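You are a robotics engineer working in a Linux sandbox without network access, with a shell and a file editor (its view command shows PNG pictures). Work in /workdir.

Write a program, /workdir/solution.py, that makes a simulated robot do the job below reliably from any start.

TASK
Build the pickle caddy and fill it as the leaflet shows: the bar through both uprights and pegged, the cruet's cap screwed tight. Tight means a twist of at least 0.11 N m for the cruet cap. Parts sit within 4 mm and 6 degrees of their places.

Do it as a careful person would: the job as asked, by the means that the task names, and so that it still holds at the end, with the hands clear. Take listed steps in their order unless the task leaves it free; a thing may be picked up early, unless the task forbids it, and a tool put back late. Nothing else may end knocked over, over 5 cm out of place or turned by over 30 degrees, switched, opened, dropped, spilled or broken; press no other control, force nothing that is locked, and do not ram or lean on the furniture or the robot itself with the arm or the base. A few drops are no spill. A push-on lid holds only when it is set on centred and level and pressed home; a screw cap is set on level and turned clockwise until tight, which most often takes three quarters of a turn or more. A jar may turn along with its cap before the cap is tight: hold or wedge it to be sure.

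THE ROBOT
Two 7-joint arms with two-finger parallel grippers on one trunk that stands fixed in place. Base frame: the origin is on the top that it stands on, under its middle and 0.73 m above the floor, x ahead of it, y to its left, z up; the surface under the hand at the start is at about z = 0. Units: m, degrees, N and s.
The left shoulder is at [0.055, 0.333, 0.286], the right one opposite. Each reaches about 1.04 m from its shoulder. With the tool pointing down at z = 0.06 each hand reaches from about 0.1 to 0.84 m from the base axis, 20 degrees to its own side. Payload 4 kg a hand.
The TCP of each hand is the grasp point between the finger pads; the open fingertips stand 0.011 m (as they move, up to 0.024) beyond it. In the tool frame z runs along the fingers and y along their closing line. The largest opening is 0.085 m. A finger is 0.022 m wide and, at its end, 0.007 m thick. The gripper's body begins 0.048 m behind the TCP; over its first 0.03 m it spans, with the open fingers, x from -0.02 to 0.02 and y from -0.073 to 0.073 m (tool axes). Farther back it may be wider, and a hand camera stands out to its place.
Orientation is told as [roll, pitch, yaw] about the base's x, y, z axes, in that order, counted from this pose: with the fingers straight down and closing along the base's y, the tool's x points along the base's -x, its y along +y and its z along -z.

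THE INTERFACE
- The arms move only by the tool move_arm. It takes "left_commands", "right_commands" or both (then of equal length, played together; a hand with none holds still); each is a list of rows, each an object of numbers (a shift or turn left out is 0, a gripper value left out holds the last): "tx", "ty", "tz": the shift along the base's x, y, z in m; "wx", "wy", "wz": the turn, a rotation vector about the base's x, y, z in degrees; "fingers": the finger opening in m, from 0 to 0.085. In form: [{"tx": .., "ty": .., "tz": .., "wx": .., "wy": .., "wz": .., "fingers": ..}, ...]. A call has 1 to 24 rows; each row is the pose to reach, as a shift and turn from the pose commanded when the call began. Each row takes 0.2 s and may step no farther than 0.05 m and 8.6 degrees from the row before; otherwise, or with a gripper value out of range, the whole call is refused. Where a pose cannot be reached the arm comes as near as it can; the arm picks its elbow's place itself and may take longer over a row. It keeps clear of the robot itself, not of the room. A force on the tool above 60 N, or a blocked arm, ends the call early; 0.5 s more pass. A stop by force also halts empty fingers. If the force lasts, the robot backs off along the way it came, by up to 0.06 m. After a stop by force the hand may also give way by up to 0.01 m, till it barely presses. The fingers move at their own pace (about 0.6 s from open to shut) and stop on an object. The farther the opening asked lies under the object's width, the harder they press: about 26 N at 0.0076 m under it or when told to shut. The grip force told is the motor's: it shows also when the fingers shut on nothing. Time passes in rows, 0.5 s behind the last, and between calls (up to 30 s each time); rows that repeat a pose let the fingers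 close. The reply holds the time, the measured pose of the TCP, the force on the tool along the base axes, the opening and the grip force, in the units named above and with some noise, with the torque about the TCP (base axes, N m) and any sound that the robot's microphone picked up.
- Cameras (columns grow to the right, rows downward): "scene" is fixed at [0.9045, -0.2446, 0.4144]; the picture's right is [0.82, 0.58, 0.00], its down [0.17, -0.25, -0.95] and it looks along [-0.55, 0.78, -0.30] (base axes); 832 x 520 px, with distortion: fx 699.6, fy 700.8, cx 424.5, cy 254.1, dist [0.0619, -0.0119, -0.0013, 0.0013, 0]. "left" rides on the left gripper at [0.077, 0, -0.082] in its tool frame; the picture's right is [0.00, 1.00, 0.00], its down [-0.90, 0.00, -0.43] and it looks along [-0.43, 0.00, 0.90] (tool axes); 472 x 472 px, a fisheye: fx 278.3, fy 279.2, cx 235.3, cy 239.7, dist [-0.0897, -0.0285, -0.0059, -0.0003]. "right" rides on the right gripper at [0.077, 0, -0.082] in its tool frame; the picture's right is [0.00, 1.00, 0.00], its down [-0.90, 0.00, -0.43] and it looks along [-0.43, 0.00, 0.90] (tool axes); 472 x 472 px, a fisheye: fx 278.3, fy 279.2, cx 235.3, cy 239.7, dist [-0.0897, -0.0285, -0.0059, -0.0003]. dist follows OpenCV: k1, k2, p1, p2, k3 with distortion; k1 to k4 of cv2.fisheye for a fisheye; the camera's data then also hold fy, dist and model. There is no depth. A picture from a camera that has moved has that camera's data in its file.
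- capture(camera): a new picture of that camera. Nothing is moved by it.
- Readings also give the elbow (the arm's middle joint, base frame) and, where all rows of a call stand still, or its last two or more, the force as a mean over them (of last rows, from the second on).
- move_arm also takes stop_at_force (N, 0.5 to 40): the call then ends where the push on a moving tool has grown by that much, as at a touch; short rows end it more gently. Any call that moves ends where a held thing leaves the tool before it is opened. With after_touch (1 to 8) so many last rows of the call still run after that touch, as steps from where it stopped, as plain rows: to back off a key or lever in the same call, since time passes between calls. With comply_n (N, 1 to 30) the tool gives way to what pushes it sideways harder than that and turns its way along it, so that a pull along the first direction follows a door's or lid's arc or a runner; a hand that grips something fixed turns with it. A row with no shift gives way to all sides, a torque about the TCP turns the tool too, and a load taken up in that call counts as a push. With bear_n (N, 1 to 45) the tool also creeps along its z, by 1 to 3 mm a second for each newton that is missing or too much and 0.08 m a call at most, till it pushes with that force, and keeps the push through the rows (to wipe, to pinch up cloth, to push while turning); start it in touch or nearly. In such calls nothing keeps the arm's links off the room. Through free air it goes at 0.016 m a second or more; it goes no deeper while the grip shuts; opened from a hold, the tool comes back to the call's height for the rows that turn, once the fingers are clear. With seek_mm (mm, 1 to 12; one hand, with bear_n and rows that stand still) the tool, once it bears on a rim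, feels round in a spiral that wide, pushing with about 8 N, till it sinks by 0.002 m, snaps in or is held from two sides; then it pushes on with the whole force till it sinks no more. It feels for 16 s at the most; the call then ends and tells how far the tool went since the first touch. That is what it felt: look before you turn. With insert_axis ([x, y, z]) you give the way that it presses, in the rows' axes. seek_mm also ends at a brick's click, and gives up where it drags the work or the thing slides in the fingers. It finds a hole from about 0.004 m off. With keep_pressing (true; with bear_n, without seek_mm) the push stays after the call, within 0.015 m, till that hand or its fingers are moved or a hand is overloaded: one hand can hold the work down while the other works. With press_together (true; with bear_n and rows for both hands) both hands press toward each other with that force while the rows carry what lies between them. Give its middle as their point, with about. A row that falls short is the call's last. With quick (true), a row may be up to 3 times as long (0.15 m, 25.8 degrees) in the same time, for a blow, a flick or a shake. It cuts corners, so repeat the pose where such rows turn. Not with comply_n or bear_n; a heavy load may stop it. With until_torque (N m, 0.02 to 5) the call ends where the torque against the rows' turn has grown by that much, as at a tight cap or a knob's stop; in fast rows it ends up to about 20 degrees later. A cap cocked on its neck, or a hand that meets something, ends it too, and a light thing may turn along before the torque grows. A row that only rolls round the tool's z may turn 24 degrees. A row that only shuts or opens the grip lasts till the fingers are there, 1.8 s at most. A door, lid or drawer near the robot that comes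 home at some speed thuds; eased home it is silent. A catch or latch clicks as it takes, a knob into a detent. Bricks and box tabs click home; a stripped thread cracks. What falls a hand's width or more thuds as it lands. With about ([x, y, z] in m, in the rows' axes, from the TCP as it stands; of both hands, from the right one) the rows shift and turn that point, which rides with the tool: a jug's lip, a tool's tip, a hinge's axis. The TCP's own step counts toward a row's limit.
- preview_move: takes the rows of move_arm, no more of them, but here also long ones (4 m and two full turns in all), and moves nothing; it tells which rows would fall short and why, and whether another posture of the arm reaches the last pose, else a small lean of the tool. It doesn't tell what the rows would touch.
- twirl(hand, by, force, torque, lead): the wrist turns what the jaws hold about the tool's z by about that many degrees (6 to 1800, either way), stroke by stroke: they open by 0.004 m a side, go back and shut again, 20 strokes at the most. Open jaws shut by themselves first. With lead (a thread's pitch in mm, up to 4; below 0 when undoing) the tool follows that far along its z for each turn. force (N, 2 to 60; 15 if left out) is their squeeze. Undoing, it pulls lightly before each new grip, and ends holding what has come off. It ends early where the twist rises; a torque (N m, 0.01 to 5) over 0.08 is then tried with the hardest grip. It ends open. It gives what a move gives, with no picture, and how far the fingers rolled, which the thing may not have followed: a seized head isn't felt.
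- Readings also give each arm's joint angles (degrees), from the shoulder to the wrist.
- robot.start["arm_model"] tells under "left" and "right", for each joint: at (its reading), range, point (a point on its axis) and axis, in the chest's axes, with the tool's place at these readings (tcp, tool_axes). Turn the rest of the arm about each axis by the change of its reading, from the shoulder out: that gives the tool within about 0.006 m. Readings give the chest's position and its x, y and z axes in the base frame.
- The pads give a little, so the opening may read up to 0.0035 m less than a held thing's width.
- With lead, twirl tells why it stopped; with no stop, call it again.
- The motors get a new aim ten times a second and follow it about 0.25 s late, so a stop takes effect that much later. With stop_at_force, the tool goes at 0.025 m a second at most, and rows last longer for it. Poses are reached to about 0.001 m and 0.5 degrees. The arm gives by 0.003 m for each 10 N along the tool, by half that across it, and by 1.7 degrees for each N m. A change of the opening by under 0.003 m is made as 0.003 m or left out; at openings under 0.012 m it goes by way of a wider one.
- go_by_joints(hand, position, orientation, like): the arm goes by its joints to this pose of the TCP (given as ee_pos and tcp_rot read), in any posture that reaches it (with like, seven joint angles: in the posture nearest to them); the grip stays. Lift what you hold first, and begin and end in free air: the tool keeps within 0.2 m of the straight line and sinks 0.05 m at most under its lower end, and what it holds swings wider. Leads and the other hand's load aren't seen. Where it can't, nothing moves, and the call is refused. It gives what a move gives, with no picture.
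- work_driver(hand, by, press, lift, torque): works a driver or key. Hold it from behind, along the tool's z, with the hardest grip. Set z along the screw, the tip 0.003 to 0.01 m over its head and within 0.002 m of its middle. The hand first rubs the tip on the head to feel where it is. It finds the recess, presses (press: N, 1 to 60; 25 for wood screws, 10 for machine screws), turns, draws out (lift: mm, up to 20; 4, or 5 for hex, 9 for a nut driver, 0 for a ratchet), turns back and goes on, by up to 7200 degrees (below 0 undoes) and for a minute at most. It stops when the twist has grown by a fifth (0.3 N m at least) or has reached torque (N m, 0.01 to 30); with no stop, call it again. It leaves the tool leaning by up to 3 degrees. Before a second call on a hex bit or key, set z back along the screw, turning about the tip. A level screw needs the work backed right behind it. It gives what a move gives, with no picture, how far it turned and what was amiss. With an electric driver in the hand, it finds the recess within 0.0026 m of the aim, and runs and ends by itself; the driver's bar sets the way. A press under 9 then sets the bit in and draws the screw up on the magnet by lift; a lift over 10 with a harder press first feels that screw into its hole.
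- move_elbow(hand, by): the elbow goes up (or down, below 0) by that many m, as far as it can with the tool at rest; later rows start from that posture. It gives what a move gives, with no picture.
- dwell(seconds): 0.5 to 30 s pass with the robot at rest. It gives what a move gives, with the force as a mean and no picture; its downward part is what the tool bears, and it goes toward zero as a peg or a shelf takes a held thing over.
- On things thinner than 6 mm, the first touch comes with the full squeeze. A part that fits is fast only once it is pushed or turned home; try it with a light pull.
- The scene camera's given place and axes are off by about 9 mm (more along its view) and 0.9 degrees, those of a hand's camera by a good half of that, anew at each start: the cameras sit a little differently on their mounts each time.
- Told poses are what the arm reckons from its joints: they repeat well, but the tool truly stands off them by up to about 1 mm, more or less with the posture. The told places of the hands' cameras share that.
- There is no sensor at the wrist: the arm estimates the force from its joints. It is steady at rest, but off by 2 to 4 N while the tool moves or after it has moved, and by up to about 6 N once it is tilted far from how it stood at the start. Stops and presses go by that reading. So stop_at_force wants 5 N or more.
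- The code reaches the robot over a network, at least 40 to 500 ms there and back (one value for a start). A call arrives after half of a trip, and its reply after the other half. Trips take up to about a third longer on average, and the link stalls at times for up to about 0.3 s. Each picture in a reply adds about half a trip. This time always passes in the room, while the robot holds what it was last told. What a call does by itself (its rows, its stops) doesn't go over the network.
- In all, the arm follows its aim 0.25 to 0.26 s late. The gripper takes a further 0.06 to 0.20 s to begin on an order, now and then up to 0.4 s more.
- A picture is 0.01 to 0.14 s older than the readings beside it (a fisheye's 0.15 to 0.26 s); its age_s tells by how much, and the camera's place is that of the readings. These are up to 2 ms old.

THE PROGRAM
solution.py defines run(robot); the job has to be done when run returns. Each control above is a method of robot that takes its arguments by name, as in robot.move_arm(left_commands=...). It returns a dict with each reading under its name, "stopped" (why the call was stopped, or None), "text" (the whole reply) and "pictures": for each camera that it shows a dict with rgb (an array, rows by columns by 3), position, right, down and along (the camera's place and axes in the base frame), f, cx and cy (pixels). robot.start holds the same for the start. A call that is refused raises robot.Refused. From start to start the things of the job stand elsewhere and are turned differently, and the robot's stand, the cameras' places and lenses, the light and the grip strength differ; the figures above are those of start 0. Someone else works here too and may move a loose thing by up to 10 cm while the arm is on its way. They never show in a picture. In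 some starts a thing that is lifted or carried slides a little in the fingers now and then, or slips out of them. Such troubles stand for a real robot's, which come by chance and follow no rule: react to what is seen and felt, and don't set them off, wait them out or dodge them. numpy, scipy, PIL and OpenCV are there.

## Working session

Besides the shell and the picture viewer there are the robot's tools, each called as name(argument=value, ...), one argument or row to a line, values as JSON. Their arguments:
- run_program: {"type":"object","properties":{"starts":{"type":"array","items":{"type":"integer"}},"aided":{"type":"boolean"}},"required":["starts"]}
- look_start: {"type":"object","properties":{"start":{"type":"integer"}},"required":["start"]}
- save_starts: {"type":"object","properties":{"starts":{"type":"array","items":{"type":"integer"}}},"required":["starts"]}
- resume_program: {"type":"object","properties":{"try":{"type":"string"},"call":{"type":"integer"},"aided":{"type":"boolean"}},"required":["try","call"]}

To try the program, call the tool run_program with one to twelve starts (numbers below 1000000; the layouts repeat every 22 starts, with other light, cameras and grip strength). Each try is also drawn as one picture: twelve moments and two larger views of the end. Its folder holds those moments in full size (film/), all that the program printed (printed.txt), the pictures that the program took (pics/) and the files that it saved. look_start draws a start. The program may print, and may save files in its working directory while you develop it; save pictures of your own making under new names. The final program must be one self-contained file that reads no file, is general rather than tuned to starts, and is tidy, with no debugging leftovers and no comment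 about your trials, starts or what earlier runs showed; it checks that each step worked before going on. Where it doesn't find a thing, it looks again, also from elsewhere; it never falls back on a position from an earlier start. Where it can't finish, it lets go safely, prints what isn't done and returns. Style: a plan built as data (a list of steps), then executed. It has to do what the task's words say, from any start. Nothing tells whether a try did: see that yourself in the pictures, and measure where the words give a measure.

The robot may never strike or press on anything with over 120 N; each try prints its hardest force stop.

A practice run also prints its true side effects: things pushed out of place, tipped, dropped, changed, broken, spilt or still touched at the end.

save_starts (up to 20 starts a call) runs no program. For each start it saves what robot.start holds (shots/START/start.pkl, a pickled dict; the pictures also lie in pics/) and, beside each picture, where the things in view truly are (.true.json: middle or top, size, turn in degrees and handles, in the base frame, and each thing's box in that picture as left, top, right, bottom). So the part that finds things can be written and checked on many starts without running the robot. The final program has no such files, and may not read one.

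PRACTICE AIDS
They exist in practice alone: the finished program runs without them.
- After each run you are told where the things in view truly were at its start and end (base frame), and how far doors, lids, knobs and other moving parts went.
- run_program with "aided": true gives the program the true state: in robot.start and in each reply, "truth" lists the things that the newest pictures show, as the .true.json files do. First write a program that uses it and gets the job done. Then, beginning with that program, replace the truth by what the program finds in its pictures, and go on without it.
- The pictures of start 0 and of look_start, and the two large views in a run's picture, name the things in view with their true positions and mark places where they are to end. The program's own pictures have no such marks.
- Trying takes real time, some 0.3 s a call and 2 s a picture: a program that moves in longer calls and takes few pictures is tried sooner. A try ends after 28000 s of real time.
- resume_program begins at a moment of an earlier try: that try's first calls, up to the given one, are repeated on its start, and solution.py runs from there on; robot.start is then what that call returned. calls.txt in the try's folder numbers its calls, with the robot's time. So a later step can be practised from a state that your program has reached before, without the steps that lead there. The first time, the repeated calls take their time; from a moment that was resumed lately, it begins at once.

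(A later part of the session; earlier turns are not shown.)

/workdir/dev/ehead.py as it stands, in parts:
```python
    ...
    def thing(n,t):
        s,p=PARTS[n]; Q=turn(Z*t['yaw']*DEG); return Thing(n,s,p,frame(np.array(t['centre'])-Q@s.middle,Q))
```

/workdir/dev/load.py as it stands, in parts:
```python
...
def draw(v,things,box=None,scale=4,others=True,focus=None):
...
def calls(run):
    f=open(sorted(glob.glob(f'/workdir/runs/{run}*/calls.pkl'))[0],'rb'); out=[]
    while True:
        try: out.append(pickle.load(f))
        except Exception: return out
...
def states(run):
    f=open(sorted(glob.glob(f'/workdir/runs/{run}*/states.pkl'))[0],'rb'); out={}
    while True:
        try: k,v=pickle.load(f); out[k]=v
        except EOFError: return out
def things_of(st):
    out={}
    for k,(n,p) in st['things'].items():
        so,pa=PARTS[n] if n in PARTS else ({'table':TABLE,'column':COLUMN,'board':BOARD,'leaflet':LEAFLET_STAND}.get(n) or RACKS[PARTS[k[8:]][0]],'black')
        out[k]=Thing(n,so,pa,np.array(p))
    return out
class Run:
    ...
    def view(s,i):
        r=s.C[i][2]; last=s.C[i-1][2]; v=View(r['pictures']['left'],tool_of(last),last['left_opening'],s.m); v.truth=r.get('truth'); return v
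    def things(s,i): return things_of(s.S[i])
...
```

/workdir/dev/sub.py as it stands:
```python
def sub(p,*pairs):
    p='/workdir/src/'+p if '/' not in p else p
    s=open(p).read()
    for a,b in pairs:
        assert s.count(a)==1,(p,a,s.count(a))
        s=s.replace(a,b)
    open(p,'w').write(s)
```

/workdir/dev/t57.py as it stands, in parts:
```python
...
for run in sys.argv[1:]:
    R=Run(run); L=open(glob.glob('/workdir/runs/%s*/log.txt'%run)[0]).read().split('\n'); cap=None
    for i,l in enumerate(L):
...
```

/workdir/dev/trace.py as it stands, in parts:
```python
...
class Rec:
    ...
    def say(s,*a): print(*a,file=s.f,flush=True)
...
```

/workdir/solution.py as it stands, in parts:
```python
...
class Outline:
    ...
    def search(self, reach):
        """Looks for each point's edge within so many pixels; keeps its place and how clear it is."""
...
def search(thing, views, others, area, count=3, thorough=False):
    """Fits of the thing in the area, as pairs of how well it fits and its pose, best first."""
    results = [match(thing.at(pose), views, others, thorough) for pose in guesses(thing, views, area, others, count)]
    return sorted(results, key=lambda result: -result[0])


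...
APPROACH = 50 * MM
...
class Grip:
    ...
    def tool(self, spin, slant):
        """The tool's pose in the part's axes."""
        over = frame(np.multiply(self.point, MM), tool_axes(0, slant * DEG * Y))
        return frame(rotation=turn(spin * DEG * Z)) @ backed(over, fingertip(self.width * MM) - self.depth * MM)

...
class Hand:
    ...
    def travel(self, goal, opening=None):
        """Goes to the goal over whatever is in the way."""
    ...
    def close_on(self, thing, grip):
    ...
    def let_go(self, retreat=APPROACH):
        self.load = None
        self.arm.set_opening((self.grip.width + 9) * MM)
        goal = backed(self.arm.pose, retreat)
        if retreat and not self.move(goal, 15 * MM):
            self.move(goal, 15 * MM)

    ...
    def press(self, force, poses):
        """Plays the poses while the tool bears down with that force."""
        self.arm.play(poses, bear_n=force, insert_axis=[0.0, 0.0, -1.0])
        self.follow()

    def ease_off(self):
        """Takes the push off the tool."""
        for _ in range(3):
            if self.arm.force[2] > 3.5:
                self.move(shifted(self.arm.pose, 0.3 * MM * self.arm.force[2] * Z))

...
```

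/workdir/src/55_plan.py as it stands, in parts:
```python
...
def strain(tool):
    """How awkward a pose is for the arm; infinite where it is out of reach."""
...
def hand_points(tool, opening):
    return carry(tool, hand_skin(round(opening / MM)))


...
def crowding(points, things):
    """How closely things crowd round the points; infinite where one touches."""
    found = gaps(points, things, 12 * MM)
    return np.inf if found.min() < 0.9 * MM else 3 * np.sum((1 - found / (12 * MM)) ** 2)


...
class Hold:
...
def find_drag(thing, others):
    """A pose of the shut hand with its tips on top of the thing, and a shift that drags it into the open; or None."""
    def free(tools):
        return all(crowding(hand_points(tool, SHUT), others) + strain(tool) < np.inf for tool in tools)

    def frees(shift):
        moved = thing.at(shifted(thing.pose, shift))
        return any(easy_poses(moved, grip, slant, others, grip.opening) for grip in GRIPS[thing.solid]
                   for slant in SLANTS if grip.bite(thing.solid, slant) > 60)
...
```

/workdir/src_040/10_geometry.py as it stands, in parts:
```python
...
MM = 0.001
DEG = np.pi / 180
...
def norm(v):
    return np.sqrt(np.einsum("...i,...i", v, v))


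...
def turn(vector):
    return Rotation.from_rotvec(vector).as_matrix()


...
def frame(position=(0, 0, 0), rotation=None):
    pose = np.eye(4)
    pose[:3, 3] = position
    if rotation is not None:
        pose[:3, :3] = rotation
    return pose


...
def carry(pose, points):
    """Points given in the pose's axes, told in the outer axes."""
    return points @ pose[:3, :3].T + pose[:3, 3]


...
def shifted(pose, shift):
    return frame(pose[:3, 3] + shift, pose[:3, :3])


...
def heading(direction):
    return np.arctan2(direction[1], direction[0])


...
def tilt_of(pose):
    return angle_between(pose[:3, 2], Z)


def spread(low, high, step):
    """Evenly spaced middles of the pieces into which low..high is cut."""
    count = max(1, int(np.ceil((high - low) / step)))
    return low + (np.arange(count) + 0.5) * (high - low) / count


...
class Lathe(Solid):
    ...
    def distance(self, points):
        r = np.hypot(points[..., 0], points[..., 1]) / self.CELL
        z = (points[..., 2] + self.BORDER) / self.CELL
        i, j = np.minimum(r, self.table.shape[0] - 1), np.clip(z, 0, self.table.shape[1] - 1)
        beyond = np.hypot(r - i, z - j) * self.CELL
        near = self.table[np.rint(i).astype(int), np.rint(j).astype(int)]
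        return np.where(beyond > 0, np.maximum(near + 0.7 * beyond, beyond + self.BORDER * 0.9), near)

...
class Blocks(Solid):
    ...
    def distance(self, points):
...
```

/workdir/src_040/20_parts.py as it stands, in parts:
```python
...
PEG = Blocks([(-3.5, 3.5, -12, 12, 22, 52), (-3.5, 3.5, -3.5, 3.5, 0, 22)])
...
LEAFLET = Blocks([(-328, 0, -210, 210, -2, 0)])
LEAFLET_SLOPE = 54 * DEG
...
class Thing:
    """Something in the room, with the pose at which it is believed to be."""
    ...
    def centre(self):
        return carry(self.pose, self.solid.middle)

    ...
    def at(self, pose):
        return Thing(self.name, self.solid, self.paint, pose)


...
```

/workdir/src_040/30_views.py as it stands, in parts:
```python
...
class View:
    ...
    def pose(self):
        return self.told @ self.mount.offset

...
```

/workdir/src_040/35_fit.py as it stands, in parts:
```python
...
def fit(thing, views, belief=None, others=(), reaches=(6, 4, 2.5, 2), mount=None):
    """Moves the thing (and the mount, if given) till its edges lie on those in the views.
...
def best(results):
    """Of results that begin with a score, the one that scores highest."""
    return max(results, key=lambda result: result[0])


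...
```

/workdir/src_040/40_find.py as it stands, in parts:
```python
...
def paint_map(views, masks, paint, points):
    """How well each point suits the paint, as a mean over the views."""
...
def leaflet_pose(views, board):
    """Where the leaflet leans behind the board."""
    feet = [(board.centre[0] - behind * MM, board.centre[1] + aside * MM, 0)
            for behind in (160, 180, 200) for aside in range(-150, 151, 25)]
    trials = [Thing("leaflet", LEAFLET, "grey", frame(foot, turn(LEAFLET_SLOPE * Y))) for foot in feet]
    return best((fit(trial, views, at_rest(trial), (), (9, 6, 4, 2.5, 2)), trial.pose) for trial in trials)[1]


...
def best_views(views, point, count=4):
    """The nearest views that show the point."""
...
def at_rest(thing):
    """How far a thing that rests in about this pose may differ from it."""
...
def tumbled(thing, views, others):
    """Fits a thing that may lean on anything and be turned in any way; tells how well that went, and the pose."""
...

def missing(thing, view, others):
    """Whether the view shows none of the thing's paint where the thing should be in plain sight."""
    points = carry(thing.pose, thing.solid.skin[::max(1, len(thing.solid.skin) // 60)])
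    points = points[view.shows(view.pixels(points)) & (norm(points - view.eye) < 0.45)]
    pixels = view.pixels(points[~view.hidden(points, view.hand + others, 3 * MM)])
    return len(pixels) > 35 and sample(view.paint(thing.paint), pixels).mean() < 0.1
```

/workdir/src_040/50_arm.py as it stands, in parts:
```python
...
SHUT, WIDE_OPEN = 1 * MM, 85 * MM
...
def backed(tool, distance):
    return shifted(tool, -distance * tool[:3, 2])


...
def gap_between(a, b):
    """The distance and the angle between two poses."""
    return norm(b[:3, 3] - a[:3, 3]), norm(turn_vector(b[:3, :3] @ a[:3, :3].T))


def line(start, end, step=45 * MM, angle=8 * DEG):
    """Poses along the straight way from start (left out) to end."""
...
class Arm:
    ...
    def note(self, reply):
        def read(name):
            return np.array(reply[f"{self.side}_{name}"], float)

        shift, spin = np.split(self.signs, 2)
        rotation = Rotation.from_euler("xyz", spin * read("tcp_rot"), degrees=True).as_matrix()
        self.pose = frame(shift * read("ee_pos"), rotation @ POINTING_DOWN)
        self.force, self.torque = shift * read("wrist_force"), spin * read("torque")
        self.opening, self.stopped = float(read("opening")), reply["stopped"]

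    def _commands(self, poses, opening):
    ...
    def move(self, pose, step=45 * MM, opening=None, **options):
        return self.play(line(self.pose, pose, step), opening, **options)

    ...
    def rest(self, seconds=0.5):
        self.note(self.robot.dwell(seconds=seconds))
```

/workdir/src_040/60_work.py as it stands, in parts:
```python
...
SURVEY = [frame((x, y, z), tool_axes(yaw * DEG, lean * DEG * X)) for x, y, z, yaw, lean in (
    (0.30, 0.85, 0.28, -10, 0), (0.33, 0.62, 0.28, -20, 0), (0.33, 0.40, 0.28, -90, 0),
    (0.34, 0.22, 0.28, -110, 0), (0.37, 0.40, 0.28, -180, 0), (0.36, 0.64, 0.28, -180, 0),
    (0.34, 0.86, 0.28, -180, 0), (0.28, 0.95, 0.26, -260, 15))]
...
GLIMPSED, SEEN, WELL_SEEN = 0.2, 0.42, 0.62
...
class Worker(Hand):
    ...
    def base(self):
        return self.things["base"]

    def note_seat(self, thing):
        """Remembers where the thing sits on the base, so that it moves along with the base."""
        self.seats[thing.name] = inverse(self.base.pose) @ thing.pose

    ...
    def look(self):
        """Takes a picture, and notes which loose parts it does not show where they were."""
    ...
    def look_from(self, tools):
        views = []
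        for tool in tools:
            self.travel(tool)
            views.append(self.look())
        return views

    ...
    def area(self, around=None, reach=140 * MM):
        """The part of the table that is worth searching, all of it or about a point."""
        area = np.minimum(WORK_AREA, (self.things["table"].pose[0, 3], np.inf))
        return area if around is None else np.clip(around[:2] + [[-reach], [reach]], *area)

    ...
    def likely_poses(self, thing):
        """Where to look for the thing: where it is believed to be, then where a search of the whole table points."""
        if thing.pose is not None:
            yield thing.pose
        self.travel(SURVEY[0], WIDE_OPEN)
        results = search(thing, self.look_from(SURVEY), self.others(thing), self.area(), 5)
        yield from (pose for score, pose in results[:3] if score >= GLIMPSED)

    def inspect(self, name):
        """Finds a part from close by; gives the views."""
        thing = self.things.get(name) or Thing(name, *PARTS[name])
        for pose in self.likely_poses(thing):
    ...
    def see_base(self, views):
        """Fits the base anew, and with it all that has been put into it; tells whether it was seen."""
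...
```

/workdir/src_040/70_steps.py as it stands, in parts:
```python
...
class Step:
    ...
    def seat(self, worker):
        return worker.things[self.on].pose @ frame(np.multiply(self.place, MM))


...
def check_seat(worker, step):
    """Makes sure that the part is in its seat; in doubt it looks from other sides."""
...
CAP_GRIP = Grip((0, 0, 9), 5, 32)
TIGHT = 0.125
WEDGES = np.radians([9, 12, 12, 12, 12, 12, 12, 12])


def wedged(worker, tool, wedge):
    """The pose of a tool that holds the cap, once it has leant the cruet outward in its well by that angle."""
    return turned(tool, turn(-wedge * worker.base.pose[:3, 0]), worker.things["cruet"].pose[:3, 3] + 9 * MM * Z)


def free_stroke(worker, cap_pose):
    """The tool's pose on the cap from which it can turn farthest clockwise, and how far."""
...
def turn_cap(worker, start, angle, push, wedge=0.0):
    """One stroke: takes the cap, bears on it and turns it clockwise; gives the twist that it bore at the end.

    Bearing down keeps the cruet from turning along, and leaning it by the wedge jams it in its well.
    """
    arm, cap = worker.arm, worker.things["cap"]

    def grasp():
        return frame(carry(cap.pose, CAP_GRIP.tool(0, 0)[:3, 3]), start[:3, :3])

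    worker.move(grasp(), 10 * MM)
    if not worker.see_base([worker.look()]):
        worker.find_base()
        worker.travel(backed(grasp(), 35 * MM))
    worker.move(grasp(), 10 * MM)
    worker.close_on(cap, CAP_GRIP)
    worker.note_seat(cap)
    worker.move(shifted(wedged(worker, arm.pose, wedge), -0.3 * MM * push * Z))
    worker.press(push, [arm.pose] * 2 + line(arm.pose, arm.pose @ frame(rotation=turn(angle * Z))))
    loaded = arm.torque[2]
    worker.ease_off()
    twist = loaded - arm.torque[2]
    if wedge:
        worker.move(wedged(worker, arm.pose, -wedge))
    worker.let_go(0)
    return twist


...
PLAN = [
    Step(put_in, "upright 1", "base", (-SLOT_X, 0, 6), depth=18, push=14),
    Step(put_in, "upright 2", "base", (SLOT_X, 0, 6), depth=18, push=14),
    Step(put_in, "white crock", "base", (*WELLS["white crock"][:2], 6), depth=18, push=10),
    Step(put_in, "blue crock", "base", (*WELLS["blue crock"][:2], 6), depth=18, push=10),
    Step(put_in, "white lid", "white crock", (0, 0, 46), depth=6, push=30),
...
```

```bash
cd /workdir/dev; export OMP_NUM_THREADS=1 OPENBLAS_NUM_THREADS=1; cat > t58.py <<'EOF'
from load import *
out=[]
for d in sorted(glob.glob('/workdir/runs/03[0189]*')+glob.glob('/workdir/runs/040*')):
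    f=open(d+'/calls.pkl','rb'); st=pickle.load(f)[2]
    T=[x for x in st.get('truth') or [] if 'leaflet' in x['name']]
    if not T: continue
    t=T[0]; R=turn((t['yaw']-90)*DEG*Z); foot=np.array(t['centre'])*(1,1,0)+R@(0.0965,0,0)
    S=states(d[14:]); X_=things_of(S[max(k for k in S if isinstance(k,int))]); L=X_['leaflet']; B=X_['board']
    s=int(d.split('start')[1])
    out.append((s%22,s,*((L.pose[:2,3]-foot[:2])*1000),heading(L.pose[:3,1])/DEG-t['yaw'],t['yaw']-90,*((foot-B.centre)[:2]*1000)))
for o in sorted(out): print('L%d s%d err %.0f %.0f yawerr %.1f | yaw %.0f foot-board %.0f %.0f'%o)
EOF
python3 t58.py | paste - - 
```

```text
L0 s66 err -4 -0 yawerr -0.6 | yaw 1 foot-board -184 6	L0 s66 err -3 -2 yawerr 0.3 | yaw 1 foot-board -183 5
L0 s88 err -3 -3 yawerr 0.6 | yaw 1 foot-board -184 4	L0 s110 err -1 -1 yawerr -0.2 | yaw 1 foot-board -186 5
L1 s67 err -3 2 yawerr 0.3 | yaw 2 foot-board -180 -54	L1 s67 err -2 2 yawerr 0.3 | yaw 2 foot-board -179 -54
L1 s89 err -1 2 yawerr 0.2 | yaw 2 foot-board -181 -53	L1 s111 err -3 3 yawerr 0.2 | yaw 2 foot-board -178 -54
L2 s68 err -6 4 yawerr -0.4 | yaw 1 foot-board -188 4	L2 s90 err -5 2 yawerr -0.1 | yaw 1 foot-board -188 5
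L3 s47 err -5 1 yawerr -0.2 | yaw 0 foot-board -178 73	L3 s69 err -4 2 yawerr -0.3 | yaw 0 foot-board -178 74
L3 s69 err -4 1 yawerr 0.1 | yaw 0 foot-board -178 74	L3 s91 err -4 1 yawerr -0.1 | yaw 0 foot-board -178 75
L3 s91 err -4 1 yawerr -0.1 | yaw 0 foot-board -178 75	L3 s113 err -6 -1 yawerr 0.4 | yaw 0 foot-board -178 74
L4 s70 err -2 9 yawerr 0.1 | yaw 1 foot-board -171 12	L4 s70 err -0 -6 yawerr 0.3 | yaw 1 foot-board -171 12
L4 s92 err -2 -8 yawerr 0.3 | yaw 1 foot-board -169 14	L5 s71 err -2 -1 yawerr -0.3 | yaw 1 foot-board -182 -23
L5 s71 err -2 -1 yawerr -0.3 | yaw 1 foot-board -182 -23	L5 s93 err -1 -1 yawerr -0.4 | yaw 1 foot-board -183 -22
L5 s115 err -0 -1 yawerr -0.6 | yaw 1 foot-board -184 -21	L6 s72 err -3 -4 yawerr 1.0 | yaw 1 foot-board -175 2
L6 s72 err 18 -1 yawerr 0.3 | yaw 1 foot-board -175 2	L6 s94 err -3 -1 yawerr -0.3 | yaw 1 foot-board -174 4
L6 s116 err 17 -0 yawerr -0.2 | yaw 1 foot-board -174 3	L7 s73 err -3 1 yawerr -0.0 | yaw -1 foot-board -177 47
L7 s73 err -3 1 yawerr 0.0 | yaw -1 foot-board -177 47	L7 s95 err -1 1 yawerr -0.3 | yaw -1 foot-board -179 47
L7 s117 err -2 1 yawerr -0.0 | yaw -1 foot-board -178 48	L8 s74 err -2 0 yawerr -0.1 | yaw 2 foot-board -177 -31
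L8 s74 err -1 3 yawerr -0.6 | yaw 2 foot-board -177 -30	L8 s96 err 21 -12 yawerr -0.8 | yaw 2 foot-board -176 -29
L9 s97 err -1 1 yawerr 0.0 | yaw -1 foot-board -187 -10	L9 s119 err -3 -1 yawerr -0.0 | yaw -1 foot-board -185 -9
L12 s56 err -3 -1 yawerr 0.4 | yaw 0 foot-board -167 -1	L12 s56 err -2 0 yawerr 0.1 | yaw 0 foot-board -168 -0
L12 s56 err 11 2 yawerr -0.4 | yaw 0 foot-board -168 -1	L12 s100 err -1 2 yawerr 0.0 | yaw 0 foot-board -168 -1
L14 s58 err -2 1 yawerr 0.2 | yaw 0 foot-board -186 2	L14 s102 err -2 1 yawerr -0.0 | yaw 0 foot-board -186 3
L15 s59 err 16 2 yawerr -0.1 | yaw 0 foot-board -172 -5	L16 s60 err -2 -1 yawerr 0.4 | yaw 1 foot-board -180 -16
L17 s61 err -2 10 yawerr -0.5 | yaw 1 foot-board -181 11	L17 s105 err 26 -8 yawerr -0.8 | yaw 1 foot-board -179 12
L18 s40 err -1 -6 yawerr 0.3 | yaw -1 foot-board -178 34	L18 s62 err -1 -7 yawerr 0.4 | yaw -1 foot-board -178 33
L18 s62 err -0 -3 yawerr 0.2 | yaw -1 foot-board -179 33	L18 s62 err 20 -3 yawerr 1.0 | yaw -1 foot-board -178 33
L18 s106 err 0 -3 yawerr 0.2 | yaw -1 foot-board -179 33	L19 s41 err -1 -1 yawerr -0.5 | yaw 1 foot-board -197 -26
L19 s63 err -0 -1 yawerr -0.2 | yaw 1 foot-board -198 -26	L20 s64 err -6 -3 yawerr -0.2 | yaw 2 foot-board -184 -14
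L21 s43 err 29 -8 yawerr 2.2 | yaw -2 foot-board -182 86	L21 s65 err -2 -0 yawerr 0.6 | yaw -2 foot-board -183 89
L21 s65 err -1 0 yawerr 0.5 | yaw -2 foot-board -183 89	L21 s87 err -0 2 yawerr 0.4 | yaw -2 foot-board -183 88
L21 s109 err -1 3 yawerr 0.3 | yaw -2 foot-board -183 87	
```

```bash
cd /workdir/dev; export OMP_NUM_THREADS=1 OPENBLAS_NUM_THREADS=1; python3 - <<'EOF'
from sub import sub
sub('40_find.py',
('''    """Where the leaflet leans behind the board."""
    feet = [(board.centre[0] - behind * MM, board.centre[1] + aside * MM, 0)
            for behind in (160, 180, 200) for aside in range(-150, 151, 25)]
    trials = [Thing("leaflet", LEAFLET, "grey", frame(foot, turn(LEAFLET_SLOPE * Y))) for foot in feet]
    return best((fit(trial, views, at_rest(trial), (), (9, 6, 4, 2.5, 2)), trial.pose) for trial in trials)[1]
''','''    """Where the leaflet leans behind the board, whose edge must not be taken for its foot."""
    def trial(behind, aside):
        foot = board.centre * (1, 1, 0) + (-behind * MM, aside * MM, 0)
        leaflet = Thing("leaflet", LEAFLET, "grey", frame(foot, turn(LEAFLET_SLOPE * Y)))
        score = fit(leaflet, views, at_rest(leaflet), (), (9, 6, 4, 2.5, 2))
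        return score - 0.2 * (board.distance(leaflet.pose[:3, 3]) < 12 * MM), leaflet.pose

    return best(trial(behind, aside) for behind in (170, 185, 200) for aside in range(-150, 151, 25))[1]
'''))
EOF
cat > t59.py <<'EOF'
from load import *
for run in sys.argv[1:]:
    R=Run(run); st=R.C[0][2]
    T=[x for c in R.C[:60] if not isinstance(c[2],str) for x in c[2].get('truth') or [] if 'leaflet' in x['name']]
    t=T[0]; Q=turn((t['yaw']-90)*DEG*Z); foot=np.array(t['centre'])*(1,1,0)+Q@(0.0965,0,0)
    V=[R.view(i) for i in R.caps[:11]]; B=R.things(R.caps[12])['board']; old=R.things(R.caps[12])['leaflet']
    p=leaflet_pose(V,B); print(run,'old',np.round((old.pose[:2,3]-foot[:2])*1000),'new',np.round((p[:2,3]-foot[:2])*1000),'gap %.0f'%(B.distance(p[:3,3])*1000))
EOF
python3 t59.py 039_start72 040_start116 038_start96 039_start56 030_start59 040_start105 039_start62 030_start43 040_start100 038_start92 030_start57 028_start35 038_start98 030_start55 2>&1 | tail -20
```

```text
039_start72 old [-3. -4.] new [-1. -0.] gap 26
040_start116 old [17. -0.] new [-5. -1.] gap 29
038_start96 old [ 21. -12.] new [-3. -0.] gap 29
039_start56 old [-3. -1.] new [-1.  1.] gap 18
030_start59 old [16.  2.] new [-2.  2.] gap 23
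040_start105 old [26. -8.] new [-1. -9.] gap 30
039_start62 old [20. -3.] new [-0. -4.] gap 29
030_start43 old [29. -8.] new [-1. -9.] gap 33
040_start100 old [-1.  2.] new [-1.  1.] gap 19
038_start92 old [-2. -8.] new [ -2. -11.] gap 21
Traceback (most recent call last):
  File "/workdir/dev/t59.py", line 3, in <module>
    R=Run(run); st=R.C[0][2]
  File "/workdir/dev/load.py", line 63, in __init__
    s.C=calls(run); s.S=states(run); s.m=Mount(); s.caps=[i for i,c in enumerate(s.C) if c[0]=='capture']; s.m.offset=s.S[s.caps[-1]]['mount']
        ~~~~~^^^^^
  File "/workdir/dev/load.py", line 38, in calls
    f=open(sorted(glob.glob(f'/workdir/runs/{run}*/calls.pkl'))[0],'rb'); out=[]
           ~~~~~~~~~~~~~~~~~~~~~~~~~~~~~~~~~~~~~~~~~~~~~~~~~~~~^^^
IndexError: list index out of range
```

```bash
cd /workdir/dev; export OMP_NUM_THREADS=1 OPENBLAS_NUM_THREADS=1; ls ../runs | grep -E "start(13|35|57|79|101|10|32|54|76|98|11|33|55|77|99)$" | tr '\n' ' '; python3 t59.py 028_start35 038_start98 033_start77 033_start79 2>&1 | tail -20
```

```text
007_start10 007_start11 007_start13 023_start13 024_start10 024_start11 026_start11 027_start32 027_start33 027_start35 028_start55 028_start57 033_start76 033_start77 033_start79 038_start98 Traceback (most recent call last):
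  File "/workdir/dev/t59.py", line 3, in <module>
    R=Run(run); st=R.C[0][2]
  File "/workdir/dev/load.py", line 63, in __init__
    s.C=calls(run); s.S=states(run); s.m=Mount(); s.caps=[i for i,c in enumerate(s.C) if c[0]=='capture']; s.m.offset=s.S[s.caps[-1]]['mount']
        ~~~~~^^^^^
  File "/workdir/dev/load.py", line 38, in calls
    f=open(sorted(glob.glob(f'/workdir/runs/{run}*/calls.pkl'))[0],'rb'); out=[]
           ~~~~~~~~~~~~~~~~~~~~~~~~~~~~~~~~~~~~~~~~~~~~~~~~~~~~^^^
IndexError: list index out of range
```

```bash
cd /workdir/dev; export OMP_NUM_THREADS=1 OPENBLAS_NUM_THREADS=1; for r in 027_start35 028_start57 033_start79 028_start55 033_start77 033_start76 038_start98; do python3 t59.py $r 2>&1 | tail -1; done
```

```text
027_start35 old [-2.  2.] new [-2. -1.] gap 36
028_start57 old [-2. -2.] new [-2. -2.] gap 36
033_start79 old [-3. -2.] new [-3. -1.] gap 35
028_start55 old [-3.  1.] new [-3. -1.] gap 31
033_start77 old [-2. -2.] new [-2. -1.] gap 31
033_start76 old [-3. -1.] new [-1.  1.] gap 31
038_start98 old [-2. -1.] new [-3. -0.] gap 32
```

```bash
cd /workdir/dev; export OMP_NUM_THREADS=1 OPENBLAS_NUM_THREADS=1; python3 - <<'EOF'
from sub import sub
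sub('55_plan.py',
('''    def free(tools):
        return all(crowding(hand_points(tool, SHUT), others) + strain(tool) < np.inf for tool in tools)
''','''    def free(tools):
        """If the thing slips away, the hand sinks, and must not come down on anything tall."""
        tall = [other for other in others if other.centre[2] > 80 * MM]
        return all(crowding(hand_points(tool, SHUT), others) + strain(tool) < np.inf
                   and crowding(hand_points(shifted(tool, -20 * MM * Z), SHUT), tall) < np.inf for tool in tools)
'''))
sub('40_find.py',
('''def missing(thing, view, others):''','''def search_bar(thing, views, others, bar):
    """Fits the thing where it may have come to rest on top of the caddy."""
    cells = np.array(list(itertools.product(spread(-125, 125, 4), spread(-26, 26, 4), spread(10, 46, 4)))) * MM
    cells = carry(bar.pose, cells)
    cells = cells[np.all([other.distance(cells) > (12 * MM if other.solid is PEG else 0) for other in others], axis=0)]
    image = paint_map(views, [view.past_hand for view in views], thing.paint, cells)
    centre = cells[image >= 0.85 * image.max()].mean(axis=0)
    return tumbled(thing.at(frame(centre - thing.solid.middle)), best_views(views, centre), others)


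def missing(thing, view, others):'''))
EOF
cat > t60.py <<'EOF'
from load import *
import re
for run in sys.argv[1:]:
    R=Run(run); L=open(glob.glob('/workdir/runs/%s*/log.txt'%run)[0]).read()
    c0=int(re.findall(r'#(\d+) [^\n]*\nDROP peg 2',L)[0])
    caps=[c for c in R.caps if c>c0]
    first=[c for c in caps if gap_between(R.view(c).tool,SURVEY[0])[0]<0.005][0]; i=caps.index(first)
    T=R.things(first); t=T['peg 2']; others=[o for o in T.values() if o is not t]
    for name,cs in (('survey',caps[i:i+8]),('end',caps[:2])):
        V=[R.view(c) for c in cs]
        t0=time.time(); sc,p=search_bar(t,V,others,T['bar'])
        tr=[x for c in cs for x in R.C[c][2]['truth'] if 'peg' in x['name']]
        x=min(tr,key=lambda x:norm(t.at(p).centre-x['centre']))
        print(run,name,'%.2f'%sc,np.round(t.at(p).centre*1000),'T%.0f'%(tilt_of(p)/DEG),x['centre'],x['tilt'],'%.1fs'%(time.time()-t0))
        cv2.imwrite('/tmp/%s_%s.png'%(run,name),np.hstack([draw(v,[t.at(p)]+[T['bar']],90,4) for v in best_views(V,t.at(p).centre)])[...,::-1])
EOF
python3 t60.py 040_start111 040_start117 040_start110 040_start105
```

```text
040_start111 survey 0.62 [371. 767. 165.] T120 [0.372, 0.767, 0.166] 120 4.2s
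040_start111 end 0.76 [371. 766. 166.] T122 [0.372, 0.767, 0.166] 120 2.7s
040_start117 survey 0.75 [360. 502. 176.] T1 [0.359, 0.502, 0.176] 0 4.7s
040_start117 end 0.19 [398. 571. 101.] T22 [0.359, 0.502, 0.176] 0 2.6s
040_start110 survey 0.65 [365. 831. 153.] T1 [0.363, 0.831, 0.154] 0 5.7s
040_start110 end 0.53 [352. 745. 169.] T47 [0.363, 0.831, 0.154] 0 1.7s
040_start105 survey 0.11 [443. 592. 135.] T36 [0.381, 0.54, 0.064] 147 5.2s
040_start105 end 0.37 [490. 679. 194.] T127 [0.461, 0.728, 0.028] 58 1.6sTraceback (most recent call last):
  File "/workdir/dev/t60.py", line 15, in <module>
    cv2.imwrite('/tmp/%s_%s.png'%(run,name),np.hstack([draw(v,[t.at(p)]+[T['bar']],90,4) for v in best_views(V,t.at(p).centre)])[...,::-1])
                                            ~~~~~~~~~^^^^^^^^^^^^^^^^^^^^^^^^^^^^^^^^^^^^^^^^^^^^^^^^^^^^^^^^^^^^^^^^^^^^^^^^^^^
    return _nx.concatenate(arrs, 1, dtype=dtype, casting=casting)
           ~~~~~~~~~~~~~~~^^^^^^^^^^^^^^^^^^^^^^^^^^^^^^^^^^^^^^^
ValueError: need at least one array to concatenate
```

```bash
cd /workdir/dev; export OMP_NUM_THREADS=1 OPENBLAS_NUM_THREADS=1; python3 - <<'EOF'
from sub import sub
sub('60_work.py',
('''        """Where to look for the thing: where it is believed to be, then where a search of the whole table points."""
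        if thing.pose is not None:
            yield thing.pose
        self.travel(SURVEY[0], WIDE_OPEN)
        results = search(thing, self.look_from(SURVEY), self.others(thing), self.area(), 5)
        yield from (pose for score, pose in results[:3] if score >= GLIMPSED)
''','''        """Where to look for the thing: where it is believed to be, then where a search of the whole table points."""
        if thing.pose is not None:
            yield thing.pose
        self.travel(SURVEY[0], WIDE_OPEN)
        views, others = self.look_from(SURVEY), self.others(thing)
        results = search(thing, views, others, self.area(), 5)
        if thing.solid is PEG and "bar" in self.seats:
            results.append(search_bar(thing, views, others, self.things["bar"]))
        yield from (pose for score, pose in sorted(results, key=lambda result: -result[0])[:3] if score >= GLIMPSED)
'''))
sub('50_arm.py',
('''        self.opening, self.stopped = float(read("opening")), reply["stopped"]
''','''        self.opening, self.squeeze, self.stopped = float(read("opening")), float(read("grip_force")), reply["stopped"]
'''))
sub('70_steps.py',
('''    worker.note_seat(cap)
    worker.move(shifted(wedged''','''    worker.note_seat(cap)
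    if wedge:
        push = float(np.clip(PAD_HOLD * arm.squeeze, push, 2 * push))
    worker.move(shifted(wedged'''),
('''TIGHT = 0.125
''','''TIGHT = 0.125
PAD_HOLD = 0.6  # the push, as a share of the squeeze, that the pads pass on without sliding
'''))
EOF
cat > capexp.py <<'EOF'


# ---- dev only: cap twist experiment
PLAN[:]=[PLAN[6],PLAN[7]]
def review(w): return []
def _stroke(worker, start, angle, push, wedge):
    arm, cap, R = worker.arm, worker.things["cap"], worker.robot
    def grasp():
        return frame(carry(cap.pose, CAP_GRIP.tool(0, 0)[:3, 3]), start[:3, :3])
    worker.move(grasp(), 10 * MM)
    worker.see_base([worker.look()])
    worker.move(grasp(), 10 * MM)
    worker.close_on(cap, CAP_GRIP)
    worker.note_seat(cap)
    z0=arm.pose[2,3]; sq=arm.squeeze
    if push is None: push=float(np.clip(PAD_HOLD*sq,13,26))
    worker.move(shifted(wedged(worker, arm.pose, wedge), -0.3 * MM * push * Z))
    worker.press(push, [arm.pose] * 2 + line(arm.pose, arm.pose @ frame(rotation=turn(angle * Z))))
    def three():
        out=[-arm.torque@arm.pose[:3,2]]
        for _ in range(2): arm.rest(); out.append(-arm.torque@arm.pose[:3,2])
        return out
    F=arm.force.copy(); z1=arm.pose[2,3]
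    a=three(); worker.ease_off(); b=three()
    if wedge: worker.move(wedged(worker, arm.pose, -wedge))
    z2=arm.pose[2,3]
    worker.let_go(0)
    R.say('EXP',repr(dict(push=round(push,1),wedge=round(wedge/DEG),sq=sq,F=F.round(1).tolist(),dz=[round((z-z0)*1000,1) for z in(z1,z2)],a=np.round(a,3).tolist(),b=np.round(b,3).tolist(),base=np.round(worker.base.centre[:2]*1000,1).tolist())))
_screw=screw_on
def _screw2(w,step):
    _screw(w,step)
    start,angle=free_stroke(w,step.seat(w)); w.travel(backed(start,40*MM),42*MM)
    for push,wedge in [(None,12),(13,12),(None,0),(None,6),(13,0)]*2:
        _stroke(w,start,min(angle,45*DEG),push,wedge*DEG)
    w.move(backed(w.arm.pose,APPROACH),15*MM); check_seat(w,step)
PLAN[1].action=_screw2
EOF
cd ..; ./build.sh dev/trace.py dev/capexp.py; python3 -c "import ast;ast.parse(open('solution.py').read())"
```

```text
(no output)
```

```bash
cd /workdir; ls; cat dev/capexp.py; tail -30 solution.py
```

```text
build.sh
dev
lg.sh
pics
runs
seg.sh
shots
solution.py
src
src_031
src_033
src_038
src_040
start0
tab.py
tab2.py


# ---- dev only: cap twist experiment
PLAN[:]=[PLAN[6],PLAN[7]]
def review(w): return []
def _stroke(worker, start, angle, push, wedge):
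    arm, cap, R = worker.arm, worker.things["cap"], worker.robot
    def grasp():
        return frame(carry(cap.pose, CAP_GRIP.tool(0, 0)[:3, 3]), start[:3, :3])
    worker.move(grasp(), 10 * MM)
    worker.see_base([worker.look()])
    worker.move(grasp(), 10 * MM)
    worker.close_on(cap, CAP_GRIP)
    worker.note_seat(cap)
    z0=arm.pose[2,3]; sq=arm.squeeze
    if push is None: push=float(np.clip(PAD_HOLD*sq,13,26))
    worker.move(shifted(wedged(worker, arm.pose, wedge), -0.3 * MM * push * Z))
    worker.press(push, [arm.pose] * 2 + line(arm.pose, arm.pose @ frame(rotation=turn(angle * Z))))
    def three():
        out=[-arm.torque@arm.pose[:3,2]]
        for _ in range(2): arm.rest(); out.append(-arm.torque@arm.pose[:3,2])
        return out
    F=arm.force.copy(); z1=arm.pose[2,3]
    a=three(); worker.ease_off(); b=three()
    if wedge: worker.move(wedged(worker, arm.pose, -wedge))
    z2=arm.pose[2,3]
    worker.let_go(0)
    R.say('EXP',repr(dict(push=round(push,1),wedge=round(wedge/DEG),sq=sq,F=F.round(1).tolist(),dz=[round((z-z0)*1000,1) for z in(z1,z2)],a=np.round(a,3).tolist(),b=np.round(b,3).tolist(),base=np.round(worker.base.centre[:2]*1000,1).tolist())))
_screw=screw_on
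def _screw2(w,step):
    _screw(w,step)
    start,angle=free_stroke(w,step.seat(w)); w.travel(backed(start,40*MM),42*MM)
    for push,wedge in [(None,12),(13,12),(None,0),(None,6),(13,0)]*2:
        _stroke(w,start,min(angle,45*DEG),push,wedge*DEG)
    w.move(backed(w.arm.pose,APPROACH),15*MM); check_seat(w,step)
PLAN[1].action=_screw2
    arm, cap, R = worker.arm, worker.things["cap"], worker.robot
    def grasp():
        return frame(carry(cap.pose, CAP_GRIP.tool(0, 0)[:3, 3]), start[:3, :3])
    worker.move(grasp(), 10 * MM)
    worker.see_base([worker.look()])
    worker.move(grasp(), 10 * MM)
    worker.close_on(cap, CAP_GRIP)
    worker.note_seat(cap)
    z0=arm.pose[2,3]; sq=arm.squeeze
    if push is None: push=float(np.clip(PAD_HOLD*sq,13,26))
    worker.move(shifted(wedged(worker, arm.pose, wedge), -0.3 * MM * push * Z))
    worker.press(push, [arm.pose] * 2 + line(arm.pose, arm.pose @ frame(rotation=turn(angle * Z))))
    def three():
        out=[-arm.torque@arm.pose[:3,2]]
        for _ in range(2): arm.rest(); out.append(-arm.torque@arm.pose[:3,2])
        return out
    F=arm.force.copy(); z1=arm.pose[2,3]
    a=three(); worker.ease_off(); b=three()
    if wedge: worker.move(wedged(worker, arm.pose, -wedge))
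    z2=arm.pose[2,3]
    worker.let_go(0)
    R.say('EXP',repr(dict(push=round(push,1),wedge=round(wedge/DEG),sq=sq,F=F.round(1).tolist(),dz=[round((z-z0)*1000,1) for z in(z1,z2)],a=np.round(a,3).tolist(),b=np.round(b,3).tolist(),base=np.round(worker.base.centre[:2]*1000,1).tolist())))
_screw=screw_on
def _screw2(w,step):
    _screw(w,step)
    start,angle=free_stroke(w,step.seat(w)); w.travel(backed(start,40*MM),42*MM)
    for push,wedge in [(None,12),(13,12),(None,0),(None,6),(13,0)]*2:
        _stroke(w,start,min(angle,45*DEG),push,wedge*DEG)
    w.move(backed(w.arm.pose,APPROACH),15*MM); check_seat(w,step)
PLAN[1].action=_screw2
```

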